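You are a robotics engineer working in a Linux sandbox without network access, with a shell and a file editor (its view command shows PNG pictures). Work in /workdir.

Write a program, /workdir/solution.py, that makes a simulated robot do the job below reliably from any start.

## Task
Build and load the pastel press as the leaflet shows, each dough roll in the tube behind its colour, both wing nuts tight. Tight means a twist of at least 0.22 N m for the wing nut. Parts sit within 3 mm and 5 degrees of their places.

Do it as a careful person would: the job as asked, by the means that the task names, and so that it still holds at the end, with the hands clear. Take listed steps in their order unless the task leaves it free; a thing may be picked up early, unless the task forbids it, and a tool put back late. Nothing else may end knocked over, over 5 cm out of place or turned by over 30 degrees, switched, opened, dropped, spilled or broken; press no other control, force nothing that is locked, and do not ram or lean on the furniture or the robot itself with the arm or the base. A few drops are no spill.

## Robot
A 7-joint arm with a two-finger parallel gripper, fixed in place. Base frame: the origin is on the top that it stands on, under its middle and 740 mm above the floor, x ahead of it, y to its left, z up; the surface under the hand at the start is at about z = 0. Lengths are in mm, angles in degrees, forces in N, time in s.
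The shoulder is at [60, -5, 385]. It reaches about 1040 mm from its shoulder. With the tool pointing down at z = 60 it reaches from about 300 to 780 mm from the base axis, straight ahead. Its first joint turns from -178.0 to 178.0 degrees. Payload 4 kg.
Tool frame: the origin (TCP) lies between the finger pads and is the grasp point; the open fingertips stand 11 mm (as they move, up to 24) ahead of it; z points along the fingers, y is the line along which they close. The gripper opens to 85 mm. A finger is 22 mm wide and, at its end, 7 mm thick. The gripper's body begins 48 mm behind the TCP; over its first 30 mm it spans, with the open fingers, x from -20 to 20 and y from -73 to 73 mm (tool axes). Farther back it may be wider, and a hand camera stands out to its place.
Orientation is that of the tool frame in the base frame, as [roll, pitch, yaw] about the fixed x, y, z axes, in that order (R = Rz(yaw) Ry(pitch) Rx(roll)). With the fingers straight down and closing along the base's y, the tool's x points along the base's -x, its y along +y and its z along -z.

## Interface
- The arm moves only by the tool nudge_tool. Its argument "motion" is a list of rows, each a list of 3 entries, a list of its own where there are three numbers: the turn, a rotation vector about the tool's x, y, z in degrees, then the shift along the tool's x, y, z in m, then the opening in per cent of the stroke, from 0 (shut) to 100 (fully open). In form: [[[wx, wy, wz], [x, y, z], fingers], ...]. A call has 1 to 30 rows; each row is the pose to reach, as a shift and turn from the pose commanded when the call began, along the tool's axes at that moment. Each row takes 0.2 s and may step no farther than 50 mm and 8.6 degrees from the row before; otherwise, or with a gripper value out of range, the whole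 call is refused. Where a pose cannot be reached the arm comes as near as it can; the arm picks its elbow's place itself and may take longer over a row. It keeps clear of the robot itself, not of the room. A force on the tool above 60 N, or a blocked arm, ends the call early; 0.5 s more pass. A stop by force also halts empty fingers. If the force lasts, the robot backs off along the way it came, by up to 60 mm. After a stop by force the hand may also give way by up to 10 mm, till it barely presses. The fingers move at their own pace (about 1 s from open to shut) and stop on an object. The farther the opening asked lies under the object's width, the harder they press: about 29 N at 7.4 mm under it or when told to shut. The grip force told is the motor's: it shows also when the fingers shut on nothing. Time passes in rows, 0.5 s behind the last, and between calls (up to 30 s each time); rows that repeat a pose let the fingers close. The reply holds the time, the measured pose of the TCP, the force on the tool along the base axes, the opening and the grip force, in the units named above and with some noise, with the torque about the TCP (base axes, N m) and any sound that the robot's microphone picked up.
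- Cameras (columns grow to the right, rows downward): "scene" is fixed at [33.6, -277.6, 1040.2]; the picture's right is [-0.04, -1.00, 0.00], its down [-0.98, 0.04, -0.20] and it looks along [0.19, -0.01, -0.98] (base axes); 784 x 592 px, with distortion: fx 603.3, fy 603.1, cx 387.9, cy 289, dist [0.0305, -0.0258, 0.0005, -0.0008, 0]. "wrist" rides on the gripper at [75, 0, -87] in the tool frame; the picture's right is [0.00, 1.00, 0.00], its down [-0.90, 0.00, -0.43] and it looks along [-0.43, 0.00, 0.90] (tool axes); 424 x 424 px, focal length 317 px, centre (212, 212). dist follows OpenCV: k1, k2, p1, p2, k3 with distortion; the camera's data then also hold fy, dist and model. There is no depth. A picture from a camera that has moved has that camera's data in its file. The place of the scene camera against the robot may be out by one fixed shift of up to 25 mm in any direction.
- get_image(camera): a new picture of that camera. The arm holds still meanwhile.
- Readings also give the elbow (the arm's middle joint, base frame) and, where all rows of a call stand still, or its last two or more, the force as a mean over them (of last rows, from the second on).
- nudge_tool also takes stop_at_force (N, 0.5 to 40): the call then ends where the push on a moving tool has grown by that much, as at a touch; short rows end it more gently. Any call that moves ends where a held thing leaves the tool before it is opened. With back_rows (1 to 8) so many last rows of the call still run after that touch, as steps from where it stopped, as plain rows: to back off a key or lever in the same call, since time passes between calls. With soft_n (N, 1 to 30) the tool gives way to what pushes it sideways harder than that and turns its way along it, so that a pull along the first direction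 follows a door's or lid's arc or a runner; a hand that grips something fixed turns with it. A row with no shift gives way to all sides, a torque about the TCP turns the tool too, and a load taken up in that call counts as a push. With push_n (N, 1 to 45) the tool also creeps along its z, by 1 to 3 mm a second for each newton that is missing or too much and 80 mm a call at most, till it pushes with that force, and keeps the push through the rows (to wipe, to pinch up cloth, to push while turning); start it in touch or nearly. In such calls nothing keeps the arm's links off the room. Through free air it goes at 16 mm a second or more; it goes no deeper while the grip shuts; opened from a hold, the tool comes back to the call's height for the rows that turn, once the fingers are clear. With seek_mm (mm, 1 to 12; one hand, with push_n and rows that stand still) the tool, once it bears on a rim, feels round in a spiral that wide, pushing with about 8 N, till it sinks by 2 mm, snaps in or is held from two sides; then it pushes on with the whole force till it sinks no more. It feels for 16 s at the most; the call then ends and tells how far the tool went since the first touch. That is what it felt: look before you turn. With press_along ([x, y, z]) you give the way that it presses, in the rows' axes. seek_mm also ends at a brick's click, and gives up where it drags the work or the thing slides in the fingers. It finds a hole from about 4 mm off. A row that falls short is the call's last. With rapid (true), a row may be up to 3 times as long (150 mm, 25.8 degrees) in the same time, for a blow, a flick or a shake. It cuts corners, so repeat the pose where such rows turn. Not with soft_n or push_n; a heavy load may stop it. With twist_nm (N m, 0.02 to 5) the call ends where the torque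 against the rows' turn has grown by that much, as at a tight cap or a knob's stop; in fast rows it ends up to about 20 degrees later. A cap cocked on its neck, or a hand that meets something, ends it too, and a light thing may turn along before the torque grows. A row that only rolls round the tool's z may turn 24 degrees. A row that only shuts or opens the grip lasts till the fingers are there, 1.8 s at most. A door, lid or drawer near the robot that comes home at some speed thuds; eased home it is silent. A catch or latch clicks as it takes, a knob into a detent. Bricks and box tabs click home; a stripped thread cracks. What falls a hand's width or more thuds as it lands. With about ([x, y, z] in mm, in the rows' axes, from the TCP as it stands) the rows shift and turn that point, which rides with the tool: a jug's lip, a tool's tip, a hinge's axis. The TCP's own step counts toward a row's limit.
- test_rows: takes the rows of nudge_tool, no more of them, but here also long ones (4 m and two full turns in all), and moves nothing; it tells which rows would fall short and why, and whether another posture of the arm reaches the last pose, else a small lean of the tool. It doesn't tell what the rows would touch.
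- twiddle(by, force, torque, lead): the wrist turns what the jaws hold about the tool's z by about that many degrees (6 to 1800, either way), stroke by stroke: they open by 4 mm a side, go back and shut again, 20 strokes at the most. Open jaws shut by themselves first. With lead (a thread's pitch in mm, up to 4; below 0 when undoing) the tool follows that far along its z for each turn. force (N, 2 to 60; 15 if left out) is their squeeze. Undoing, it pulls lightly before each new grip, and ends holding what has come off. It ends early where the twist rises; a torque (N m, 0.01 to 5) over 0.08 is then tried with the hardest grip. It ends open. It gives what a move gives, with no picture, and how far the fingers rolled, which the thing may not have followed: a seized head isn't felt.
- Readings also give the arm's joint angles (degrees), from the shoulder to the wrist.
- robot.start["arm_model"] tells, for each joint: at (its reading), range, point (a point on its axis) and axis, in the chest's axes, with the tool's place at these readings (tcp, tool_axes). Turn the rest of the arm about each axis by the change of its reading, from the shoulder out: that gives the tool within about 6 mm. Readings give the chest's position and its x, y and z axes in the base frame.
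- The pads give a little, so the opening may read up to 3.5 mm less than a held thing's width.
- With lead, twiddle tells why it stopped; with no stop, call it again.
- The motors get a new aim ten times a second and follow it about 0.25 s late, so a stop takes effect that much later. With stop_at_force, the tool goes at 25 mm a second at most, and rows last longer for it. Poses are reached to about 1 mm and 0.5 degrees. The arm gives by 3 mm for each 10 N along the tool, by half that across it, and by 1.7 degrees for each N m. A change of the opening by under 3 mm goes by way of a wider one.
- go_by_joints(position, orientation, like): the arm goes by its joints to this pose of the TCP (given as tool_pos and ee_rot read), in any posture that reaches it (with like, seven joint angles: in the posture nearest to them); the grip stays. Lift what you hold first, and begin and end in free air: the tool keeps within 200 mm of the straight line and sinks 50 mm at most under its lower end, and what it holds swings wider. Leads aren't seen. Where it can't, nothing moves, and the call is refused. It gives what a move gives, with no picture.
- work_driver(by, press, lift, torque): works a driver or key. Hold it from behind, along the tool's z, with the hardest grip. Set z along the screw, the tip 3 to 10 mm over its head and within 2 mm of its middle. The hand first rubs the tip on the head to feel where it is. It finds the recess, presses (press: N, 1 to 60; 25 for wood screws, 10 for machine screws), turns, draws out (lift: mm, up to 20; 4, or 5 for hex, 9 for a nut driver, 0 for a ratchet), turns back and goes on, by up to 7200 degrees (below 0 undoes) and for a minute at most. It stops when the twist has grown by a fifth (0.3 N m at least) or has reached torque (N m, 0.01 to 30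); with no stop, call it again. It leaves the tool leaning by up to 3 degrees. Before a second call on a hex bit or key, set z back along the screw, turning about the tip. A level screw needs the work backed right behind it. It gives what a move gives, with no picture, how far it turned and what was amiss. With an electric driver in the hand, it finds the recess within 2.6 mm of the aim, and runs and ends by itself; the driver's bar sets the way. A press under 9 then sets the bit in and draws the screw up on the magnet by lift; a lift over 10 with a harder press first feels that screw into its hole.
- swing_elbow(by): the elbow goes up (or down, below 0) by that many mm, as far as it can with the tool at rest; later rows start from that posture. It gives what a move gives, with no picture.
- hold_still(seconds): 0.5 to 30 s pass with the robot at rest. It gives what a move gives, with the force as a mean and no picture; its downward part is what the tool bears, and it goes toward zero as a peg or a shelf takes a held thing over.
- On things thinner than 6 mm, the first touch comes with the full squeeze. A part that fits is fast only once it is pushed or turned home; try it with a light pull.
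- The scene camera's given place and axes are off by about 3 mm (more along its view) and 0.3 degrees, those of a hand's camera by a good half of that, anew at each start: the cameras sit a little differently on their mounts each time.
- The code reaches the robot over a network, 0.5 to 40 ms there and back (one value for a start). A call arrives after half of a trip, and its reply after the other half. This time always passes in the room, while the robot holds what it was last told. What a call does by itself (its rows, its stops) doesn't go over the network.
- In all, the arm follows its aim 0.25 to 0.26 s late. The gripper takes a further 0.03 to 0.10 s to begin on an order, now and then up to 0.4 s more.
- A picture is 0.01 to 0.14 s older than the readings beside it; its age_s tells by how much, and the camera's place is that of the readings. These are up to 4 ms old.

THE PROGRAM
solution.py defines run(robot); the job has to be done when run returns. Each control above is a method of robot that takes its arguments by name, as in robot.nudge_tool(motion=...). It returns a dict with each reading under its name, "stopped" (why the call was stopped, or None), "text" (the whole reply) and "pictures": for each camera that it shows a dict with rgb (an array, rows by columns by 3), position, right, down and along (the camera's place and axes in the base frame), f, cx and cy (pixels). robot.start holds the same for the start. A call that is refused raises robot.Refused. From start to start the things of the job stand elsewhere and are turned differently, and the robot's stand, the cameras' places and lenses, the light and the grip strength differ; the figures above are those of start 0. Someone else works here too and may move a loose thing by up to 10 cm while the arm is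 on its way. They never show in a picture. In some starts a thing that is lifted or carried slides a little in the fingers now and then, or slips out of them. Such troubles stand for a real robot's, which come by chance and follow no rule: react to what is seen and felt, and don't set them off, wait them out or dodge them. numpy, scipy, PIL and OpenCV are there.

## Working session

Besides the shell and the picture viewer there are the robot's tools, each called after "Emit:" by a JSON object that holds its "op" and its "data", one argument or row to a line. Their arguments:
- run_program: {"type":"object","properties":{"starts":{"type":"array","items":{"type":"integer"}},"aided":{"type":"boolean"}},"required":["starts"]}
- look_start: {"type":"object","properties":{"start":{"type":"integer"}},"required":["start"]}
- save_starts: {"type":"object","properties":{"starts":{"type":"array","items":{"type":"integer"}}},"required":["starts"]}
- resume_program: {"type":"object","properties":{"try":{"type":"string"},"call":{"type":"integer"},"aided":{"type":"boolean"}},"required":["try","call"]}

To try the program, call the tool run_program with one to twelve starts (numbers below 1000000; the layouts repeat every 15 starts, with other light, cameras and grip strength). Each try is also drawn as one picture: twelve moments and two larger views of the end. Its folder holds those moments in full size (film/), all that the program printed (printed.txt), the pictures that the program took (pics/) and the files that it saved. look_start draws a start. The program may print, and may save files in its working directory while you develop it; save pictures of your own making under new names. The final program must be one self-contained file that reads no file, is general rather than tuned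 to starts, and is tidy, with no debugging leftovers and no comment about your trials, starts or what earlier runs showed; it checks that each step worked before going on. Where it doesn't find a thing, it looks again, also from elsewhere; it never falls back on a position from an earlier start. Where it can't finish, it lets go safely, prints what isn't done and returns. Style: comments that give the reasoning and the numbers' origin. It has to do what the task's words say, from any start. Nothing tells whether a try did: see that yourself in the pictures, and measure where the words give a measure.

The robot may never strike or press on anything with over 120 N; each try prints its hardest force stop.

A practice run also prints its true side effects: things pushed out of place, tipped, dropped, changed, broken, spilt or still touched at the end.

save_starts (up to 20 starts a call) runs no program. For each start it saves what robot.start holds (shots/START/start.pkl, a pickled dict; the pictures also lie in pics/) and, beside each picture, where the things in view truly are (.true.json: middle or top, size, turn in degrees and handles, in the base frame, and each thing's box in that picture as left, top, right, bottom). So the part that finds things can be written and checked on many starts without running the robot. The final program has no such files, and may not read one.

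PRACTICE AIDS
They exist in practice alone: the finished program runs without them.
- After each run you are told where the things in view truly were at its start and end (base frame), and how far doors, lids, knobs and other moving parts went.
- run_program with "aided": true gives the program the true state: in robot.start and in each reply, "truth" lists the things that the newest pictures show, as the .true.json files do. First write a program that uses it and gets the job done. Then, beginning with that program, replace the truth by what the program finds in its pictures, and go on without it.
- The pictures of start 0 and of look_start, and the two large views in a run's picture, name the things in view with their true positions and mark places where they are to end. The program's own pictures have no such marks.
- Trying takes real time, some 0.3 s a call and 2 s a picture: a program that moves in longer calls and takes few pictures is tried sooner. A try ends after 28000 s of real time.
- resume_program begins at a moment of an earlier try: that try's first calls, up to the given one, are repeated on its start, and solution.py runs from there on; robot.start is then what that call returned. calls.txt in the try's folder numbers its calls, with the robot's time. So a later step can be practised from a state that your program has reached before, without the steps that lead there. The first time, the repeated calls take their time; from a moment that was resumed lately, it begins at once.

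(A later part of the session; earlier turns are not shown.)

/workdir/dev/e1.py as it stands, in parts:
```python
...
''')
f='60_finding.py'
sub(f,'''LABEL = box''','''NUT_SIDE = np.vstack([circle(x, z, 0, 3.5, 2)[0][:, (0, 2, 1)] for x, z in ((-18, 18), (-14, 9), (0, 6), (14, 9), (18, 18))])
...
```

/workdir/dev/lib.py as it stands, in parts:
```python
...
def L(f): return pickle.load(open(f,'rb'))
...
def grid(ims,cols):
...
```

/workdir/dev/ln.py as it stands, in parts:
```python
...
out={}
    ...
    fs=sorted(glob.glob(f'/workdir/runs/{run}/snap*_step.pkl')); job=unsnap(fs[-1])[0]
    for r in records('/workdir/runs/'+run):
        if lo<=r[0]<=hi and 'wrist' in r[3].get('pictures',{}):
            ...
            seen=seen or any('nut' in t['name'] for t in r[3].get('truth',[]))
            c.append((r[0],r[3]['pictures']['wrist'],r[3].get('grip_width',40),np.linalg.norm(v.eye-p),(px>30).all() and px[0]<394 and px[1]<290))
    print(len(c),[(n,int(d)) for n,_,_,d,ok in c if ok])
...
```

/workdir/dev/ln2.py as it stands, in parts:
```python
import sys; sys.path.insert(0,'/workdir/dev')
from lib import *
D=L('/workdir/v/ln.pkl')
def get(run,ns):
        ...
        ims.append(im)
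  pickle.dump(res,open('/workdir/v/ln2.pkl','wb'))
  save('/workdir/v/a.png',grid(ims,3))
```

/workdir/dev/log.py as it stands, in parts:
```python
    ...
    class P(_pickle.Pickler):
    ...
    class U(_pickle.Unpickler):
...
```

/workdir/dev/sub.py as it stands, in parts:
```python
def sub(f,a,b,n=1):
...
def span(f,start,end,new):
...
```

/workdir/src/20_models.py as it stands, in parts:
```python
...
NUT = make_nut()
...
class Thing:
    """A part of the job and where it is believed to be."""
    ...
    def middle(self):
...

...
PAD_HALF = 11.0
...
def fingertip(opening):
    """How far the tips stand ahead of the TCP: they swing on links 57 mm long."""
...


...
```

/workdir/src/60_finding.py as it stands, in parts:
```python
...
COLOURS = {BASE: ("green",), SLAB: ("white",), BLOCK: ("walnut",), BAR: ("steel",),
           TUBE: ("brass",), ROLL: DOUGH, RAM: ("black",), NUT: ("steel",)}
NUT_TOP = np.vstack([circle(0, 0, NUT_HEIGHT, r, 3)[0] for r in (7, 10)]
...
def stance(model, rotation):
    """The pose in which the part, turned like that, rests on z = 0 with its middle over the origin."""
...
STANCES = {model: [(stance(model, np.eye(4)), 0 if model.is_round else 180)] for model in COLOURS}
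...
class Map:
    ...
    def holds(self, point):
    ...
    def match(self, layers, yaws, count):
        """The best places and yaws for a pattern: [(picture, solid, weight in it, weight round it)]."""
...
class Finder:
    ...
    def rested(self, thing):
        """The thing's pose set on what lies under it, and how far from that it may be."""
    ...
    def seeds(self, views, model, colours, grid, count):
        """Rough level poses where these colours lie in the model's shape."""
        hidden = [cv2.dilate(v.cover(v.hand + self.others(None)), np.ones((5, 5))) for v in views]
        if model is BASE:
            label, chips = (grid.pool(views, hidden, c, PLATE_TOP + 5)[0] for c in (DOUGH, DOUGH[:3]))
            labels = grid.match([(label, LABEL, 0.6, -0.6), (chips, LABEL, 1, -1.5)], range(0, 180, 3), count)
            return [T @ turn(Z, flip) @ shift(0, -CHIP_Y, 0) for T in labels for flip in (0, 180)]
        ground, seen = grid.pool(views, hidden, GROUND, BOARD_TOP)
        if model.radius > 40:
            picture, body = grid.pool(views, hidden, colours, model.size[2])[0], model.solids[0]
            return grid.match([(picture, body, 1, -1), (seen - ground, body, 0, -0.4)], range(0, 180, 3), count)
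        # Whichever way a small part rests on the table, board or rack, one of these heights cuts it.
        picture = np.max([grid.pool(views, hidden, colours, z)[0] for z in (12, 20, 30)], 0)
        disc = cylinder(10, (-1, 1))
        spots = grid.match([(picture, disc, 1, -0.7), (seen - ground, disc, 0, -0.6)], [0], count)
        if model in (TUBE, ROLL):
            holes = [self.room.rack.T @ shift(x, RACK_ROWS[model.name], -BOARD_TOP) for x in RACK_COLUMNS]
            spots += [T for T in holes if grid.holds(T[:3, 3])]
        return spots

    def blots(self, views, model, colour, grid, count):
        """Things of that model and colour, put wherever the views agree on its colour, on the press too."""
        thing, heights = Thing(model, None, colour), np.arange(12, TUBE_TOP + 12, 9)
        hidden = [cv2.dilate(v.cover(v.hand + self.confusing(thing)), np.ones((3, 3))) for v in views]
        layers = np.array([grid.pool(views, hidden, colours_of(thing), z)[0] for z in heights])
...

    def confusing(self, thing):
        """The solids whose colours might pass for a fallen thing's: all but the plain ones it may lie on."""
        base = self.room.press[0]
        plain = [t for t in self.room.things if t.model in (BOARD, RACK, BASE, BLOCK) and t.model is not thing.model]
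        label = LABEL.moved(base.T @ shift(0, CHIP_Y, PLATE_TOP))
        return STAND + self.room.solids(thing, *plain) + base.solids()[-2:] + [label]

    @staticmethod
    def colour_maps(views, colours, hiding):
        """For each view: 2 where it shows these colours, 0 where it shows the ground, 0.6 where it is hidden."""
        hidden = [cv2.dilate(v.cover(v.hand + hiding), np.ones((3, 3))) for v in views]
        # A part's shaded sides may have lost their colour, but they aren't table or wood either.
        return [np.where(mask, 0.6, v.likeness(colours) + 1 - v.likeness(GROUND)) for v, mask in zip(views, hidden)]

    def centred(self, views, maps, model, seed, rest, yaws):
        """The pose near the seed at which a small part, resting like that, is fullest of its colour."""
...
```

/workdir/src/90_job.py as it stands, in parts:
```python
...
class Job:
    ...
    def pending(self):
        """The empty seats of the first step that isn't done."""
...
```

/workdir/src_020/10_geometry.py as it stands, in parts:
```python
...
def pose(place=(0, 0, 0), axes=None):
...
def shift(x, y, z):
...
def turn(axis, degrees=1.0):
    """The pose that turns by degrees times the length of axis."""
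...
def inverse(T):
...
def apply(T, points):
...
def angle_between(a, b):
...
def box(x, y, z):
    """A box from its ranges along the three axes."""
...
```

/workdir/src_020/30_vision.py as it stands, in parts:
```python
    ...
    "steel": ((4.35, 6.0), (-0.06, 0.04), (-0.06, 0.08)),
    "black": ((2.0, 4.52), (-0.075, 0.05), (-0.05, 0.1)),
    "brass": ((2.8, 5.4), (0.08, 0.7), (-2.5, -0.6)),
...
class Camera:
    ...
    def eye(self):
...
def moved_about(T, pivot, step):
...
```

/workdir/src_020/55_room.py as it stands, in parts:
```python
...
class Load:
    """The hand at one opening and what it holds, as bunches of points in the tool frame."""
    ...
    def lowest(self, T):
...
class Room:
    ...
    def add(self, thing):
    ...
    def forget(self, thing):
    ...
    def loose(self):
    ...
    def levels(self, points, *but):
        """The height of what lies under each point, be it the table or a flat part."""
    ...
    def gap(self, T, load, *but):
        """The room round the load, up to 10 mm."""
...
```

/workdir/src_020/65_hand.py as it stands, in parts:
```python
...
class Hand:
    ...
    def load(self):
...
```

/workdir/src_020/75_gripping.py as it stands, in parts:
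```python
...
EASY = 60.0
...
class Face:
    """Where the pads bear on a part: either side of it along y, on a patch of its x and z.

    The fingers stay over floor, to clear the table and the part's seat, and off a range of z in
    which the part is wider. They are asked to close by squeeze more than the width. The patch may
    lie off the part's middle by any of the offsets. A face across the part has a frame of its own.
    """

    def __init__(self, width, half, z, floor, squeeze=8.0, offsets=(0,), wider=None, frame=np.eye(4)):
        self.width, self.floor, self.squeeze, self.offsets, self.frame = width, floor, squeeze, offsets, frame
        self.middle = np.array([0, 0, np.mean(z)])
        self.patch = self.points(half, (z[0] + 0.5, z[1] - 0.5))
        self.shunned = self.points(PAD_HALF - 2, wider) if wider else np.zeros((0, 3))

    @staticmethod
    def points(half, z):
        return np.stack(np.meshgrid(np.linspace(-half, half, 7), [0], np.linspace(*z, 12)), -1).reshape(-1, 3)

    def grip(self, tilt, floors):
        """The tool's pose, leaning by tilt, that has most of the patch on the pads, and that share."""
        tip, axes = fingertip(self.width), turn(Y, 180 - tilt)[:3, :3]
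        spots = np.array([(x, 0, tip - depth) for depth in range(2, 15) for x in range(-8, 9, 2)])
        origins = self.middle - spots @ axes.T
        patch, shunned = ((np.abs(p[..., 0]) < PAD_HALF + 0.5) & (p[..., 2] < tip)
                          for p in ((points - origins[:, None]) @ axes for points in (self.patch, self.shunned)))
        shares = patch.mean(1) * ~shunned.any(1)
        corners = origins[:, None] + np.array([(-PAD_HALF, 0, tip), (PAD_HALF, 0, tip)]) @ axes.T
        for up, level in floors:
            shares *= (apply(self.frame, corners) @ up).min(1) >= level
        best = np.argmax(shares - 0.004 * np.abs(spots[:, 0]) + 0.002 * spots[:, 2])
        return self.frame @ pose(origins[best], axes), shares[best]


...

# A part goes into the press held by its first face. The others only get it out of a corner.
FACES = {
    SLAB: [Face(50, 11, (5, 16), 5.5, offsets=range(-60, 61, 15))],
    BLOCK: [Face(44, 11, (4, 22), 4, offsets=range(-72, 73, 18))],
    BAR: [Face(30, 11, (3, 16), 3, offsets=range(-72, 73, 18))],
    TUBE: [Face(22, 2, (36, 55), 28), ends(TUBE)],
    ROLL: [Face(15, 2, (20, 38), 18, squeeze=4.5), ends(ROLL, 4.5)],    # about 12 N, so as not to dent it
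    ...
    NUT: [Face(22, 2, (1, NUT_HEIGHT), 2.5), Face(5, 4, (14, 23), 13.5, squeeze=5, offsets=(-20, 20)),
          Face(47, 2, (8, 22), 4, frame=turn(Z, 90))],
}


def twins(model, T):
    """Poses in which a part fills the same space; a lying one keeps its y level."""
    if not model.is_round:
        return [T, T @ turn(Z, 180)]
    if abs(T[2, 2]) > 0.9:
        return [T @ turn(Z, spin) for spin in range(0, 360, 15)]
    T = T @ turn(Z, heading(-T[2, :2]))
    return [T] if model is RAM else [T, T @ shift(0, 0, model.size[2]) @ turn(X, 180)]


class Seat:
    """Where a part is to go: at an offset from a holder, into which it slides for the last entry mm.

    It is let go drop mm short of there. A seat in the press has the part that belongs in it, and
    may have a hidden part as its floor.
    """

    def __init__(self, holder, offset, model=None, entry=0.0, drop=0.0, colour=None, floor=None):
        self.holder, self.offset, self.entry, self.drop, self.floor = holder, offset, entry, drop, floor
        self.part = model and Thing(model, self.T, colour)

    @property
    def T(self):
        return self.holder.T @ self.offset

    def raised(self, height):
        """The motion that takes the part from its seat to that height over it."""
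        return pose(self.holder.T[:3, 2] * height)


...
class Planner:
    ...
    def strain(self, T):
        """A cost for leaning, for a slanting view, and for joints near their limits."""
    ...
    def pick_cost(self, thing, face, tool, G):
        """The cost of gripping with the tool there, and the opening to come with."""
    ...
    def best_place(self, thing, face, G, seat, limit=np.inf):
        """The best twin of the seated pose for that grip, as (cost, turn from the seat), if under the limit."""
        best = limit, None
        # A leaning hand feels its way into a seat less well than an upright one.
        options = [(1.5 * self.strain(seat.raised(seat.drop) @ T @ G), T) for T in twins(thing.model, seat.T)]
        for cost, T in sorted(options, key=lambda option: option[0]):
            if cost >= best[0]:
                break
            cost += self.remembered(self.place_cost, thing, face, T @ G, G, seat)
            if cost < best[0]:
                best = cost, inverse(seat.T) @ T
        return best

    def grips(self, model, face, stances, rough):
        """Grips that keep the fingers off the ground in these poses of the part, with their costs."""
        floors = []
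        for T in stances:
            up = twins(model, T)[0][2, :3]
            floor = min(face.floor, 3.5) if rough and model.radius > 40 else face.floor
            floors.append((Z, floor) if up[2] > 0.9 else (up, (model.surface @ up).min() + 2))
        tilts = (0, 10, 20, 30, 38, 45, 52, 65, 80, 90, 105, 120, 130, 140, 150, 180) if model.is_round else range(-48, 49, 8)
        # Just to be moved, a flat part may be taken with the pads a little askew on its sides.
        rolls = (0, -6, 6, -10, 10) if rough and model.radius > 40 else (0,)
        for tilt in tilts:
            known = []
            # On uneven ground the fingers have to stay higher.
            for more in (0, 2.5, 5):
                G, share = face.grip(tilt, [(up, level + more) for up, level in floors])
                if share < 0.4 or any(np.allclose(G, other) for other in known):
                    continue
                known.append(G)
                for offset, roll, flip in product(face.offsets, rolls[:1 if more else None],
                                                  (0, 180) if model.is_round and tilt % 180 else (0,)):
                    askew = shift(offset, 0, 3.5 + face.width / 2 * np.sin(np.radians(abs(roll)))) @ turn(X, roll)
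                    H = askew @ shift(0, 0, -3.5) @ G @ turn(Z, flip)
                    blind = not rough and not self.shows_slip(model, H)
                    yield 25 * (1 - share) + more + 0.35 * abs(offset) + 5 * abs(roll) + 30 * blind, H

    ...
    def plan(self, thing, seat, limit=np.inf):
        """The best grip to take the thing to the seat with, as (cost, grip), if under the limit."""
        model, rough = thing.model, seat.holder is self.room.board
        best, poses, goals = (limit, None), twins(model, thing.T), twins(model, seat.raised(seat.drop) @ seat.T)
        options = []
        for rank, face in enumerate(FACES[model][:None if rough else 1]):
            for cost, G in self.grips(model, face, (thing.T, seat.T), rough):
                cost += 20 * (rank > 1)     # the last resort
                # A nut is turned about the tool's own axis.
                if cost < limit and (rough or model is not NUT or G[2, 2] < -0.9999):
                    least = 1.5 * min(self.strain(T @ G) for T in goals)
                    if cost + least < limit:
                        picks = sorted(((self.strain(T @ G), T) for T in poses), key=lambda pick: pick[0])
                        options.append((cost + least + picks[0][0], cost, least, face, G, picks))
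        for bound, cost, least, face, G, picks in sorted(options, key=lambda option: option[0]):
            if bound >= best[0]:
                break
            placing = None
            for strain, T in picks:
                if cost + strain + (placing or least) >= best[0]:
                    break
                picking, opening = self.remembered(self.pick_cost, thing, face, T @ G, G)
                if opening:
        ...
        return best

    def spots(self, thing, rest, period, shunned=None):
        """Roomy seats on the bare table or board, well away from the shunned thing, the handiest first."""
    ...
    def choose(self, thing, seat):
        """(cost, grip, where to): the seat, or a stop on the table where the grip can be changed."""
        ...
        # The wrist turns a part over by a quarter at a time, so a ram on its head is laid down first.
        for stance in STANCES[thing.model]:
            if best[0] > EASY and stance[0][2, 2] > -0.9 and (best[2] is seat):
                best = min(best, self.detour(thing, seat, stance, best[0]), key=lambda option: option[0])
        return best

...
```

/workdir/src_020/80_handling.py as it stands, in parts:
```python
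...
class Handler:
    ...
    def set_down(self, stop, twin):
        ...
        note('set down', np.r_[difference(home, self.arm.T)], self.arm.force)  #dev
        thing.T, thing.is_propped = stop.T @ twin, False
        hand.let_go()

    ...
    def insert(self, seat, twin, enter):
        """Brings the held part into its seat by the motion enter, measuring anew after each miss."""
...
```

View /workdir/v/a.png

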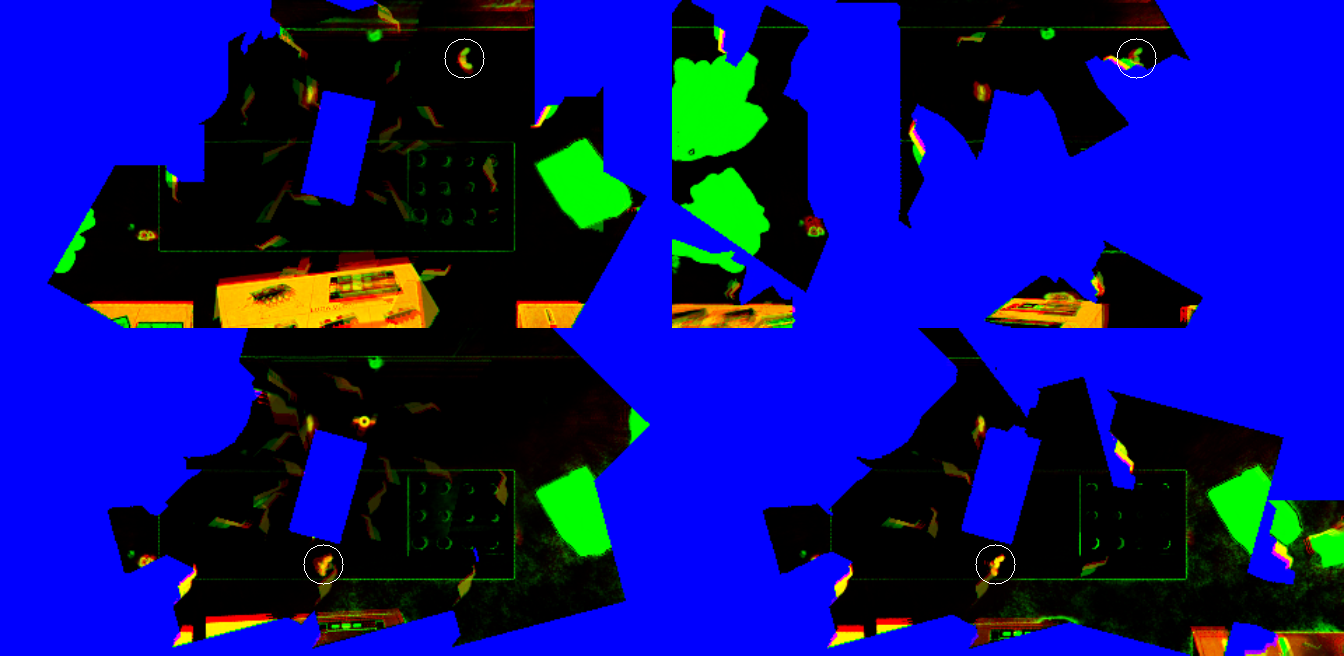

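```bash
cd /workdir && sed -i "s/    for r in records('\/workdir\/runs\/'+run):/    op=85\n    for r in records('\/workdir\/runs\/'+run):\n        op=r[3].get('grip_width',op)/; s/r\[3\].get('grip_width',40)/op/" dev/ln.py && python3 dev/ln.py >/dev/null && python3 -c "
import pickle; D=pickle.load(open('v/ln.pkl','rb')); print({k:sorted(set(round(c[2]) for c in v[0])) for k,v in D.items()})" && python3 dev/ln5.py
```

```text
{'020_start81': [57, 58], '020_start89': [22, 36, 58, 59]}
020_start81 2 [4] [1] [0] [4] edges 0.72 colour 0.54
020_start81 1 [11] [25] [27] [18] edges 0.74 colour 0.28
020_start81 1 [0] [3] [0] [2] edges 0.67 colour 0.32
020_start81 2 [2] [1] [0] [5] edges 0.67 colour 0.54
  close edges 0.76 colour 0.63 [[5.239999771118164, -0.07999999821186066, 0.09000000357627869], [5.429999828338623, -0.07999999821186066, 0.10000000149011612]]
  close edges 0.71 colour 0.18 [[5.190000057220459, -0.11999999731779099, 0.10999999940395355], [5.340000152587891, -0.11999999731779099, 0.11999999731779099]]
  close edges 0.63 colour 0.68 [[4.920000076293945, -0.009999999776482582, -0.0], [4.889999866485596, -0.03999999910593033, 0.05000000074505806]]
020_start89 5 [4] [3] [1] [3] edges 0.67 colour 0.63
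020_start89 4 [0] [0] [0] [3] edges 0.64 colour 0.64
020_start89 4 [3] [1] [0] [1] edges 0.65 colour 0.65
020_start89 2 [4] [2] [0] [4] edges 0.63 colour 0.64
  close edges 0.66 colour 0.61 [[5.03000020980835, 0.029999999329447746, -0.019999999552965164], [5.179999828338623, 0.009999999776482582, -0.0]]
  close edges 0.67 colour 0.74 [[4.849999904632568, 0.05000000074505806, -0.05999999865889549], [4.900000095367432, 0.03999999910593033, -0.03999999910593033]]
  close edges 0.72 colour 0.77 [[5.539999961853027, -0.03999999910593033, 0.05000000074505806], [5.650000095367432, -0.0, -0.009999999776482582]]
```

View /workdir/v/a.png

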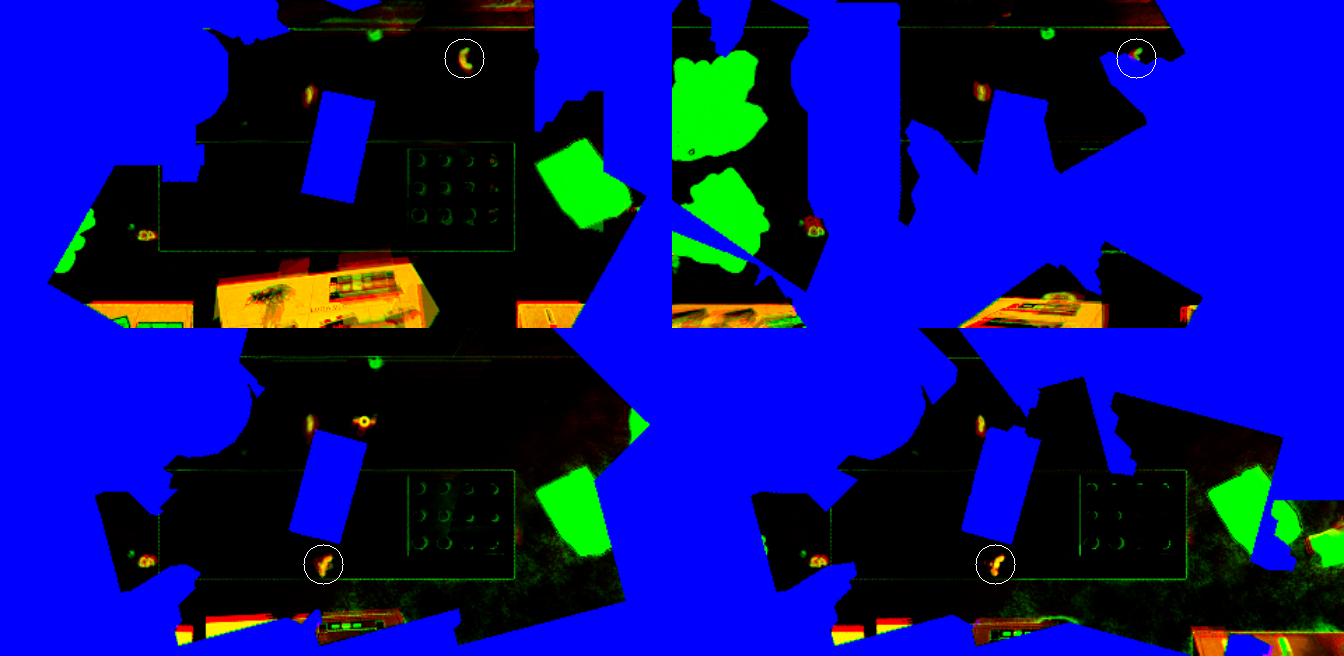

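```bash
cd /workdir && cat > dev/e2.py <<'E'
import sys; sys.path.insert(0,'/workdir/dev')
from sub import *
sub('30_vision.py','''    "black":''','''    "skylit": ((4.9, 6.0), (-0.13, 0.0), (0.04, 0.14)),       # steel that mirrors the daylight
    "black":''')
f='60_finding.py'
sub(f,'''NUT: ("steel",)}''','''NUT: ("steel", "skylit")}''')
sub(f,'''            spots += [T for T in holes if grid.holds(T[:3, 3])]
''','''            spots += [T for T in holes if grid.holds(T[:3, 3])]
        if model is NUT:
            side = box((-20, 20), (-9, 9), (-1, 1))
            layers = [(picture, side, 0.5, -0.5), (seen - ground, side, 0.5, -0.5), (ground, side, 0, 0.5)]
            lying = (pose(T[:3, 3]) for T in grid.match(layers, range(0, 180, 30), count))
            spots += [T for T in lying if all(np.linalg.norm((T - U)[:2, 3]) > 9 for U in spots)]
''')
f='75_gripping.py'
span(f,'''    The fingers stay over floor''','''    @staticmethod''','''    The fingers stay over floor, to clear the table and the part's seat, and off a range of z in
    which the part is wider. They are asked to close by squeeze more than the width. The patch may
    lie off the part's middle by any of the offsets. A face across the part has a frame of its own,
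    and on a skew one the pads bear that far to either side of the middle.
    """

    def __init__(self, width, half, z, floor, squeeze=8.0, offsets=(0,), wider=None, frame=np.eye(4), skew=0):
        self.width, self.floor, self.squeeze, self.offsets, self.frame = width, floor, squeeze, offsets, frame
        self.middle = np.array([0, 0, np.mean(z)])
        self.patches = [self.points(half, (z[0] + 0.5, z[1] - 0.5)) + side * skew * X for side in (-1, 1)]
        self.shunned = self.points(PAD_HALF - 2, wider) if wider else np.zeros((0, 3))

''')
span(f,'''        patch, shunned = (''','''        corners = origins''','''        one, other, shunned = ((np.abs(p[..., 0]) < PAD_HALF + 0.5) & (p[..., 2] < tip) for p in
                               ((points - origins[:, None]) @ axes for points in self.patches + [self.shunned]))
        shares = np.minimum(one.mean(1), other.mean(1)) * ~shunned.any(1)
''')
sub(f,'''          Face(47, 2, (8, 22), 4, frame=turn(Z, 90))],
}
''','''          wing_tips(0), wing_tips(-15), wing_tips(15)],
}
''')
sub(f,'''# A part goes into the press held''','''def wing_tips(dip):
    """The face by which a nut is taken from tip to tip, with the pads upright where a wing dips."""
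    return Face(47, 3, (11, 21), 4, frame=turn(Z, 90 + dip), skew=0.4 * dip)


# A part goes into the press held''')
sub(f,'''    if not model.is_round:
        return [T, T @ turn(Z, 180)]
''','''    if not model.is_round:
        both = [T, T @ turn(Z, 180)]
        return both if model is not NUT or T[2, 2] > 0.9 else [min(both, key=lambda U: U[2, 1])]
''')
sub(f,'''class Seat:''','''def releases(model, face, T):
    """Poses in which a part may be let go so as to end at T.

    A nut that is being stood up may still be tipped by 27 degrees on its rim: up to 49 it rocks upright.
    """
    rims = (-11, 11) if face in FACES[NUT][2:] and T[2, 2] > 0.9 else ()
    poses = twins(model, T)
    return poses + [U @ shift(0, y, 0) @ turn(X, -2.45 * y) @ shift(0, -y, 0) for U in poses for y in rims]


def handy_stances(model):
    """The ways in which a part is set down on purpose: upright, and a round one on its side too."""
    return [stance for stance in STANCES[model] if stance[0][2, 2] > (-0.9 if model.is_round else 0.9)]


class Seat:''')
sub(f,'''@ T @ G), T) for T in twins(thing.model, seat.T)]''','''@ T @ G), T) for T in releases(thing.model, face, seat.T)]''')
span(f,'''        tilts = (0, 10, 20''','''        # Just to be moved''','''        may_lie = model.is_round or model is NUT and stances[0][2, 2] < 0.9
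        tilts = (0, 10, 20, 30, 38, 45, 52, 65, 80, 90, 105, 120, 130, 140, 150, 180) if may_lie else range(-48, 49, 8)
''')
sub(f,'''(0, 180) if model.is_round and tilt % 180''','''(0, 180) if may_lie and tilt % 180''')
sub(f,'''        best, poses, goals = (limit, None), twins(model, thing.T), twins(model, seat.raised(seat.drop) @ seat.T)
        options = []
        for rank, face in enumerate(FACES[model][:None if rough else 1]):
''','''        best, poses, options = (limit, None), twins(model, thing.T), []
        for rank, face in enumerate(FACES[model][:None if rough else 1]):
            goals = releases(model, face, seat.raised(seat.drop) @ seat.T)
''')
sub(f,'''        for stance in STANCES[thing.model]:
            if best[0] > EASY and stance[0][2, 2] > -0.9 and (best[2] is seat):
''','''        for stance in handy_stances(thing.model):
            if best[0] > EASY and best[2] is seat:
''')
sub(f,'''        for stance in STANCES[thing.model]:
            # It is left upright if that can be done, and never on its head.
            if stance[0][2, 2] > -0.9 and not best[1]:
''','''        for stance in handy_stances(thing.model):
            if not best[1]:
''')
sub('80_handling.py','thing.T, thing.is_propped = stop.T @ twin, False','thing.T, thing.is_propped = stop.T, False')
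E
python3 dev/e2.py && cat > dev/ln6.py <<'E'
import sys,time; sys.path.insert(0,'/workdir/dev')
from ln2 import *
res=L('/workdir/v/ln2.pkl')
for run in res:
    job,_=get(run,()); P=job.planner
    for t in job.room.loose():
        if t.model is NUT: job.room.forget(t)
    t=Thing(NUT,res[run]); t.T=job.scout.finder.rested(t)[0]; job.room.add(t); seat=job.pending()[0]; job.screwer.face(seat); T0=t.T
    for yaw in range(0,360,60):
        t.T=moved_about(T0,t.middle,np.r_[0,0,0,0,0,yaw]); t0=time.time(); cost,grip,stop=P.choose(t,seat)
        if not grip: print(run,yaw,'none',time.time()-t0); continue
        twin=P.best_place(t,grip.face,grip.G,stop)[1]; a,b=grip.T@grip.G,stop.T@twin@grip.G
        tips=apply(inverse(grip.G),[(s*23.5,0,z) for s in(-1,1) for z in(13,18)]); tips[:,2]=fingertip(47)-tips[:,2]
        print(run,yaw,'cost %.0f face %d'%(cost,FACES[NUT].index(grip.face)),'leans %.0f %.0f'%(angle_between(a[:3,2],-Z),angle_between(b[:3,2],-Z)),'tipped %.0f'%angle_between(twin[:3,2],Z),'low %.1f %.1f'%(Load(47).lowest(a)-job.room.levels(t.middle[None],t)[0],Load(47).lowest(b)-stop.T[2,3]),tips[:,(0,2)].round(1).tolist(),'%.0fs'%(time.time()-t0),flush=True)
E
time python3 dev/ln6.py
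```

```text
020_start81 0 none 15.855451345443726
020_start81 60 cost 80 face 4 leans 10 54 tipped 27 low 3.0 3.3 [[1.9, -0.5], [-3.0, 0.4], [4.0, 11.5], [-0.9, 12.3]] 3s
020_start81 120 cost 73 face 4 leans 60 8 tipped 27 low 2.3 9.7 [[-7.8, -0.6], [-10.3, 3.7], [2.8, 5.4], [0.3, 9.8]] 1s
020_start81 180 cost 73 face 4 leans 52 14 tipped 27 low 1.9 10.1 [[-4.9, -3.1], [-8.0, 0.8], [4.6, 4.4], [1.6, 8.3]] 1s
020_start81 240 cost 86 face 4 leans 10 54 tipped 27 low 3.0 3.3 [[-1.9, -0.5], [3.0, 0.4], [-4.0, 11.5], [0.9, 12.3]] 4s
020_start81 300 cost 80 face 4 leans 10 54 tipped 27 low 3.0 3.3 [[-1.9, -0.5], [3.0, 0.4], [-4.0, 11.5], [0.9, 12.3]] 3s
020_start89 0 none 14.286311388015747
020_start89 60 none 13.778080224990845
020_start89 120 none 13.876362800598145
020_start89 180 none 13.447686195373535
020_start89 240 none 13.443477630615234
020_start89 300 none 15.711191415786743
real	1m54.085s
user	1m46.308s
sys	0m0.717s
```

```bash
cd /workdir && cat > dev/ln7.py <<'E'
import sys,time; sys.path.insert(0,'/workdir/dev')
from ln2 import *
res=L('/workdir/v/ln2.pkl')
for run in res:
    job,_=get(run,()); P=job.planner; room=job.room
    for t in job.room.loose():
        if t.model is NUT: job.room.forget(t)
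    t=Thing(NUT,res[run]); t.T=job.scout.finder.rested(t)[0]; job.room.add(t); T0=t.T
    stops=list(P.spots(t,*STANCES[NUT][0])); print(run,len(stops),np.round(t.middle))
    for k,face in enumerate(FACES[NUT]):
        for cost,G in P.grips(NUT,face,(t.T,stops[0].T),True):
            U=twins(NUT,t.T)[0]; s=P.strain(U@G); lean=angle_between((U@G)[:3,2],-Z)
            if lean<62 and k>1:
                tips=apply(inverse(G),[(s_*23.5,0,z) for s_ in(-1,1) for z in(13,18)]); tips[:,2]=fingertip(47)-tips[:,2]
                print(k,'tilt %.0f cost %.0f lean %.0f strain %.0f'%(angle_between(G[:3,2],-Z),cost,lean,s),'pick %.0f'%P.pick_cost(t,face,U@G,G)[0],'gap %.1f'%room.gap(U@G,Load(47),t),'place %.0f'%min(P.best_place(t,face,G,st)[0] for st in stops[:12]),tips[:,(0,2)].round(0).tolist())
E
time python3 dev/ln7.py
```

```text
020_start81 28 [625. -32.  11.]
2 tilt 30 cost 0 lean 61 strain inf pick inf gap -7.0 place 11 [[-2.0, 2.0], [-5.0, 7.0], [-3.0, 2.0], [-5.0, 7.0]]
2 tilt 30 cost 0 lean 61 strain inf pick inf gap -18.1 place 9 [[3.0, 2.0], [5.0, 7.0], [2.0, 2.0], [5.0, 7.0]]
2 tilt 38 cost 3 lean 54 strain inf pick inf gap -7.0 place 21 [[-0.0, 1.0], [-3.0, 5.0], [-0.0, 1.0], [-3.0, 5.0]]
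2 tilt 38 cost 3 lean 54 strain inf pick inf gap -7.0 place 14 [[0.0, 1.0], [3.0, 5.0], [0.0, 1.0], [3.0, 5.0]]
2 tilt 45 cost 3 lean 47 strain inf pick inf gap -5.2 place 29 [[0.0, 1.0], [-3.0, 4.0], [0.0, 1.0], [-3.0, 4.0]]
2 tilt 45 cost 3 lean 47 strain inf pick inf gap -5.2 place 18 [[-0.0, 1.0], [3.0, 4.0], [-0.0, 1.0], [3.0, 4.0]]
2 tilt 52 cost 3 lean 40 strain inf pick inf gap -5.9 place 38 [[2.0, 1.0], [-2.0, 4.0], [2.0, 1.0], [-2.0, 4.0]]
2 tilt 52 cost 3 lean 40 strain inf pick inf gap -5.9 place 23 [[-2.0, 1.0], [2.0, 4.0], [-2.0, 1.0], [2.0, 4.0]]
2 tilt 65 cost 1 lean 29 strain inf pick inf gap -5.0 place 53 [[3.0, 3.0], [-2.0, 5.0], [3.0, 3.0], [-2.0, 5.0]]
2 tilt 65 cost 1 lean 29 strain inf pick inf gap -5.0 place 38 [[-3.0, 3.0], [2.0, 5.0], [-3.0, 3.0], [2.0, 5.0]]
2 tilt 80 cost 0 lean 18 strain 21 pick inf gap -2.7 place 71 [[3.0, 3.0], [-2.0, 4.0], [3.0, 3.0], [-2.0, 4.0]]
2 tilt 80 cost 0 lean 18 strain 18 pick inf gap -2.7 place 56 [[-3.0, 3.0], [2.0, 4.0], [-3.0, 3.0], [2.0, 4.0]]
2 tilt 80 cost 2 lean 18 strain 21 pick inf gap -3.4 place 71 [[7.0, 3.0], [2.0, 4.0], [7.0, 3.0], [2.0, 4.0]]
2 tilt 80 cost 2 lean 18 strain 18 pick inf gap -3.4 place 56 [[-7.0, 3.0], [-2.0, 4.0], [-7.0, 3.0], [-2.0, 4.0]]
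2 tilt 90 cost 0 lean 15 strain 16 pick inf gap -0.9 place inf [[3.0, 4.0], [-2.0, 4.0], [3.0, 4.0], [-2.0, 4.0]]
2 tilt 90 cost 0 lean 15 strain 15 pick inf gap -0.9 place inf [[-3.0, 4.0], [2.0, 4.0], [-3.0, 4.0], [2.0, 4.0]]
2 tilt 90 cost 2 lean 15 strain 16 pick inf gap -0.9 place inf [[5.0, 4.0], [0.0, 4.0], [5.0, 4.0], [0.0, 4.0]]
2 tilt 90 cost 2 lean 15 strain 15 pick inf gap -0.9 place inf [[-5.0, 4.0], [0.0, 4.0], [-5.0, 4.0], [-0.0, 4.0]]
2 tilt 90 cost 5 lean 15 strain 16 pick inf gap -0.9 place inf [[7.0, 4.0], [2.0, 4.0], [7.0, 4.0], [2.0, 4.0]]
2 tilt 90 cost 5 lean 15 strain 15 pick inf gap -0.9 place inf [[-7.0, 4.0], [-2.0, 4.0], [-7.0, 4.0], [-2.0, 4.0]]
2 tilt 105 cost 0 lean 21 strain 21 pick inf gap -4.5 place inf [[3.0, 6.0], [-2.0, 4.0], [3.0, 6.0], [-2.0, 4.0]]
2 tilt 105 cost 0 lean 21 strain 16 pick inf gap -4.5 place inf [[-3.0, 6.0], [2.0, 4.0], [-3.0, 6.0], [2.0, 4.0]]
2 tilt 105 cost 2 lean 21 strain 21 pick inf gap -3.5 place inf [[7.0, 6.0], [2.0, 4.0], [7.0, 6.0], [2.0, 4.0]]
2 tilt 105 cost 2 lean 21 strain 16 pick inf gap -3.5 place inf [[-7.0, 6.0], [-2.0, 4.0], [-7.0, 6.0], [-2.0, 4.0]]
2 tilt 105 cost 10 lean 21 strain 21 pick inf gap -0.7 place inf [[7.0, 3.0], [2.0, 1.0], [7.0, 3.0], [2.0, 1.0]]
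2 tilt 105 cost 10 lean 21 strain 16 pick inf gap -0.7 place inf [[-7.0, 3.0], [-2.0, 1.0], [-7.0, 3.0], [-2.0, 1.0]]
2 tilt 120 cost 0 lean 33 strain 31 pick inf gap -5.6 place inf [[5.0, 7.0], [0.0, 4.0], [5.0, 6.0], [0.0, 4.0]]
2 tilt 120 cost 0 lean 33 strain 23 pick inf gap -5.6 place inf [[-5.0, 7.0], [-0.0, 4.0], [-5.0, 6.0], [-0.0, 4.0]]
2 tilt 120 cost 3 lean 33 strain 31 pick inf gap -2.8 place inf [[9.0, 6.0], [4.0, 3.0], [9.0, 6.0], [4.0, 3.0]]
2 tilt 120 cost 3 lean 33 strain 23 pick inf gap -2.8 place inf [[-9.0, 6.0], [-4.0, 3.0], [-9.0, 6.0], [-4.0, 3.0]]
2 tilt 120 cost 10 lean 33 strain 31 pick inf gap -1.0 place inf [[11.0, 4.0], [6.0, 2.0], [11.0, 4.0], [6.0, 2.0]]
2 tilt 120 cost 10 lean 33 strain 23 pick inf gap -1.0 place inf [[-11.0, 4.0], [-6.0, 2.0], [-11.0, 4.0], [-6.0, 2.0]]
2 tilt 130 cost 0 lean 42 strain 44 pick inf gap -5.8 place inf [[6.0, 8.0], [2.0, 5.0], [6.0, 8.0], [2.0, 5.0]]
2 tilt 130 cost 0 lean 42 strain 30 pick inf gap -5.8 place inf [[-6.0, 8.0], [-2.0, 5.0], [-6.0, 8.0], [-2.0, 5.0]]
2 tilt 130 cost 4 lean 42 strain 43 pick inf gap -3.1 place inf [[8.0, 6.0], [4.0, 3.0], [8.0, 6.0], [4.0, 3.0]]
2 tilt 130 cost 4 lean 42 strain 30 pick inf gap -3.1 place inf [[-8.0, 6.0], [-4.0, 3.0], [-8.0, 6.0], [-4.0, 3.0]]
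2 tilt 130 cost 12 lean 42 strain 43 pick inf gap -0.4 place inf [[10.0, 4.0], [6.0, 1.0], [10.0, 4.0], [6.0, 1.0]]
2 tilt 130 cost 12 lean 42 strain 30 pick inf gap -0.4 place inf [[-10.0, 4.0], [-6.0, 1.0], [-10.0, 4.0], [-6.0, 1.0]]
2 tilt 140 cost 0 lean 52 strain 58 pick inf gap -6.0 place inf [[6.0, 8.0], [3.0, 4.0], [6.0, 8.0], [3.0, 4.0]]
2 tilt 140 cost 0 lean 52 strain 37 pick inf gap -6.0 place inf [[-6.0, 8.0], [-3.0, 4.0], [-6.0, 8.0], [-3.0, 4.0]]
2 tilt 140 cost 4 lean 52 strain 58 pick inf gap -3.2 place inf [[8.0, 6.0], [5.0, 2.0], [8.0, 6.0], [5.0, 2.0]]
2 tilt 140 cost 4 lean 52 strain 37 pick inf gap -3.2 place inf [[-8.0, 6.0], [-5.0, 2.0], [-8.0, 6.0], [-5.0, 2.0]]
2 tilt 140 cost 13 lean 52 strain 58 pick inf gap -0.5 place inf [[10.0, 4.0], [7.0, 0.0], [10.0, 4.0], [7.0, 0.0]]
2 tilt 140 cost 13 lean 52 strain 37 pick inf gap -0.5 place inf [[-10.0, 4.0], [-7.0, 0.0], [-10.0, 4.0], [-7.0, 0.0]]
2 tilt 150 cost 0 lean 61 strain inf pick inf gap -18.6 place inf [[5.0, 9.0], [3.0, 4.0], [6.0, 9.0], [3.0, 4.0]]
2 tilt 150 cost 0 lean 61 strain 44 pick inf gap -8.9 place inf [[-5.0, 9.0], [-3.0, 4.0], [-6.0, 9.0], [-3.0, 4.0]]
2 tilt 150 cost 4 lean 61 strain inf pick inf gap -16.0 place inf [[7.0, 7.0], [5.0, 2.0], [7.0, 7.0], [5.0, 2.0]]
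2 tilt 150 cost 4 lean 61 strain 44 pick inf gap -11.5 place inf [[-7.0, 7.0], [-5.0, 2.0], [-8.0, 7.0], [-5.0, 2.0]]
2 tilt 150 cost 10 lean 61 strain inf pick inf gap -13.8 place inf [[9.0, 6.0], [7.0, 1.0], [10.0, 6.0], [7.0, 1.0]]
2 tilt 150 cost 10 lean 61 strain 44 pick inf gap -11.2 place inf [[-9.0, 6.0], [-7.0, 1.0], [-10.0, 6.0], [-7.0, 1.0]]
3 tilt 38 cost 9 lean 58 strain inf pick inf gap -13.2 place 24 [[5.0, 6.0], [2.0, 10.0], [-5.0, -1.0], [-8.0, 3.0]]
3 tilt 38 cost 9 lean 58 strain inf pick inf gap -13.2 place 17 [[-5.0, 6.0], [-2.0, 10.0], [5.0, -1.0], [8.0, 3.0]]
3 tilt 65 cost 14 lean 38 strain inf pick inf gap -13.1 place 55 [[7.0, 9.0], [3.0, 11.0], [2.0, -2.0], [-2.0, 0.0]]
3 tilt 65 cost 14 lean 38 strain inf pick inf gap -13.1 place 40 [[-7.0, 9.0], [-3.0, 11.0], [-2.0, -2.0], [2.0, 0.0]]
3 tilt 80 cost 5 lean 31 strain 26 pick inf gap -13.2 place 75 [[6.0, 13.0], [1.0, 14.0], [4.0, 1.0], [-1.0, 2.0]]
3 tilt 80 cost 5 lean 31 strain 28 pick inf gap -13.2 place 57 [[-6.0, 13.0], [-1.0, 14.0], [-4.0, 1.0], [1.0, 2.0]]
3 tilt 90 cost 0 lean 30 strain 26 pick inf gap -13.1 place inf [[3.0, 16.0], [-2.0, 16.0], [3.0, 4.0], [-2.0, 4.0]]
3 tilt 90 cost 0 lean 30 strain 26 pick inf gap -13.1 place inf [[-3.0, 16.0], [2.0, 16.0], [-3.0, 4.0], [2.0, 4.0]]
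3 tilt 90 cost 13 lean 30 strain 26 pick inf gap -10.5 place inf [[5.0, 13.0], [0.0, 13.0], [5.0, 1.0], [0.0, 1.0]]
3 tilt 90 cost 13 lean 30 strain 26 pick inf gap -10.5 place inf [[-5.0, 13.0], [0.0, 13.0], [-5.0, 1.0], [-0.0, 1.0]]
3 tilt 105 cost 4 lean 33 strain 30 pick inf gap -13.1 place inf [[7.0, 16.0], [2.0, 14.0], [10.0, 4.0], [6.0, 3.0]]
3 tilt 105 cost 4 lean 33 strain 26 pick inf gap -13.1 place inf [[-7.0, 16.0], [-2.0, 14.0], [-10.0, 4.0], [-6.0, 3.0]]
3 tilt 105 cost 15 lean 33 strain 30 pick inf gap -10.5 place inf [[7.0, 13.0], [2.0, 11.0], [10.0, 1.0], [6.0, -0.0]]
3 tilt 105 cost 15 lean 33 strain 26 pick inf gap -10.5 place inf [[-7.0, 13.0], [-2.0, 11.0], [-10.0, 1.0], [-6.0, -0.0]]
3 tilt 120 cost 6 lean 41 strain 37 pick inf gap -13.3 place inf [[6.0, 16.0], [1.0, 13.0], [12.0, 5.0], [7.0, 3.0]]
3 tilt 120 cost 6 lean 41 strain 31 pick inf gap -13.3 place inf [[-6.0, 16.0], [-1.0, 13.0], [-12.0, 5.0], [-7.0, 3.0]]
3 tilt 130 cost 6 lean 48 strain 43 pick inf gap -12.9 place inf [[2.0, 14.0], [-1.0, 10.0], [10.0, 4.0], [6.0, 1.0]]
3 tilt 130 cost 6 lean 48 strain 36 pick inf gap -12.9 place inf [[-2.0, 14.0], [1.0, 10.0], [-10.0, 4.0], [-6.0, 1.0]]
3 tilt 140 cost 6 lean 56 strain 50 pick inf gap -12.9 place inf [[1.0, 13.0], [-2.0, 9.0], [11.0, 5.0], [7.0, 2.0]]
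3 tilt 140 cost 6 lean 56 strain 41 pick inf gap -12.9 place inf [[-1.0, 13.0], [2.0, 9.0], [-11.0, 5.0], [-7.0, 2.0]]
4 tilt 30 cost 11 lean 60 strain inf pick inf gap -7.0 place 16 [[-8.0, -1.0], [-10.0, 4.0], [3.0, 5.0], [0.0, 10.0]]
4 tilt 30 cost 11 lean 60 strain inf pick inf gap -15.5 place 14 [[8.0, -1.0], [10.0, 4.0], [-3.0, 5.0], [-0.0, 10.0]]
4 tilt 38 cost 15 lean 52 strain inf pick inf gap -7.0 place 24 [[-5.0, -3.0], [-8.0, 1.0], [5.0, 4.0], [2.0, 8.0]]
4 tilt 38 cost 15 lean 52 strain inf pick inf gap -7.0 place 17 [[5.0, -3.0], [8.0, 1.0], [-5.0, 4.0], [-2.0, 8.0]]
4 tilt 80 cost 12 lean 10 strain inf pick inf gap 3.0 place 79 [[2.0, -1.0], [-3.0, 0.0], [4.0, 11.0], [-1.0, 12.0]]
4 tilt 80 cost 12 lean 10 strain 13 pick inf gap 3.0 place 57 [[-2.0, -1.0], [3.0, 0.0], [-4.0, 11.0], [1.0, 12.0]]
4 tilt 90 cost 7 lean 0 strain inf pick inf gap 2.8 place inf [[3.0, 2.0], [-2.0, 2.0], [3.0, 14.0], [-2.0, 14.0]]
4 tilt 90 cost 7 lean 0 strain 5 pick 20 gap 2.8 place inf [[-3.0, 2.0], [2.0, 2.0], [-3.0, 14.0], [2.0, 14.0]]
4 tilt 90 cost 17 lean 0 strain inf pick inf gap 4.8 place inf [[5.0, -0.0], [-0.0, -0.0], [5.0, 12.0], [-0.0, 12.0]]
4 tilt 90 cost 17 lean 0 strain 5 pick 20 gap 4.8 place inf [[-5.0, -0.0], [0.0, -0.0], [-5.0, 12.0], [0.0, 12.0]]
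4 tilt 105 cost 8 lean 15 strain 26 pick 20 gap 2.3 place inf [[8.0, 2.0], [4.0, 1.0], [5.0, 14.0], [0.0, 12.0]]
4 tilt 105 cost 8 lean 15 strain 11 pick 20 gap 2.3 place inf [[-8.0, 2.0], [-4.0, 1.0], [-5.0, 14.0], [-0.0, 12.0]]
4 tilt 120 cost 10 lean 30 strain inf pick inf gap 2.1 place inf [[10.0, 2.0], [5.0, -0.0], [4.0, 13.0], [-1.0, 10.0]]
4 tilt 120 cost 10 lean 30 strain 19 pick 12 gap 2.1 place inf [[-10.0, 2.0], [-5.0, -0.0], [-4.0, 13.0], [1.0, 10.0]]
4 tilt 130 cost 10 lean 40 strain inf pick inf gap 2.3 place inf [[12.0, 4.0], [8.0, 1.0], [4.0, 14.0], [1.0, 10.0]]
4 tilt 130 cost 10 lean 40 strain 27 pick 12 gap 2.3 place inf [[-12.0, 4.0], [-8.0, 1.0], [-4.0, 14.0], [-1.0, 10.0]]
4 tilt 140 cost 10 lean 50 strain inf pick inf gap 1.9 place inf [[13.0, 6.0], [9.0, 3.0], [3.0, 14.0], [0.0, 10.0]]
4 tilt 140 cost 10 lean 50 strain 35 pick 12 gap 1.9 place inf [[-13.0, 6.0], [-9.0, 3.0], [-3.0, 14.0], [-0.0, 10.0]]
4 tilt 150 cost 11 lean 60 strain inf pick inf gap -15.5 place inf [[11.0, 5.0], [8.0, 0.0], [0.0, 11.0], [-2.0, 6.0]]
4 tilt 150 cost 11 lean 60 strain 43 pick inf gap -11.8 place inf [[-11.0, 5.0], [-8.0, 0.0], [-0.0, 11.0], [2.0, 6.0]]
020_start89 30 [441.  52.  17.]
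2 tilt 120 cost 1 lean 6 strain 16 pick 1 gap 2.0 place inf [[-1.0, 6.0], [-6.0, 3.0], [-1.0, 6.0], [-6.0, 3.0]]
2 tilt 120 cost 1 lean 6 strain 10 pick 1 gap 2.0 place inf [[1.0, 6.0], [6.0, 3.0], [1.0, 6.0], [6.0, 3.0]]
2 tilt 130 cost 1 lean 4 strain 8 pick 5 gap 2.1 place inf [[4.0, 6.0], [0.0, 3.0], [4.0, 6.0], [0.0, 3.0]]
2 tilt 130 cost 1 lean 4 strain 7 pick 5 gap 2.1 place inf [[-4.0, 6.0], [-0.0, 3.0], [-4.0, 6.0], [-0.0, 3.0]]
2 tilt 130 cost 10 lean 4 strain 8 pick 0 gap 4.5 place inf [[10.0, 4.0], [6.0, 1.0], [10.0, 4.0], [6.0, 1.0]]
2 tilt 130 cost 10 lean 4 strain 7 pick 0 gap 4.5 place inf [[-10.0, 4.0], [-6.0, 1.0], [-10.0, 4.0], [-6.0, 1.0]]
2 tilt 140 cost 3 lean 14 strain inf pick inf gap -3.1 place inf [[6.0, 5.0], [3.0, 1.0], [6.0, 5.0], [3.0, 1.0]]
2 tilt 140 cost 3 lean 14 strain 11 pick inf gap -3.1 place inf [[-6.0, 5.0], [-3.0, 1.0], [-6.0, 5.0], [-3.0, 1.0]]
2 tilt 150 cost 5 lean 24 strain 36 pick inf gap -8.4 place inf [[9.0, 6.0], [7.0, 1.0], [10.0, 6.0], [7.0, 1.0]]
2 tilt 150 cost 5 lean 24 strain 15 pick inf gap -8.4 place inf [[-9.0, 6.0], [-7.0, 1.0], [-10.0, 6.0], [-7.0, 1.0]]
2 tilt 180 cost 4 lean 54 strain 57 pick inf gap -8.7 place inf [[8.0, 6.0], [8.0, 1.0], [8.0, 6.0], [8.0, 1.0]]
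real	0m11.152s
user	0m10.427s
sys	0m0.841s
```

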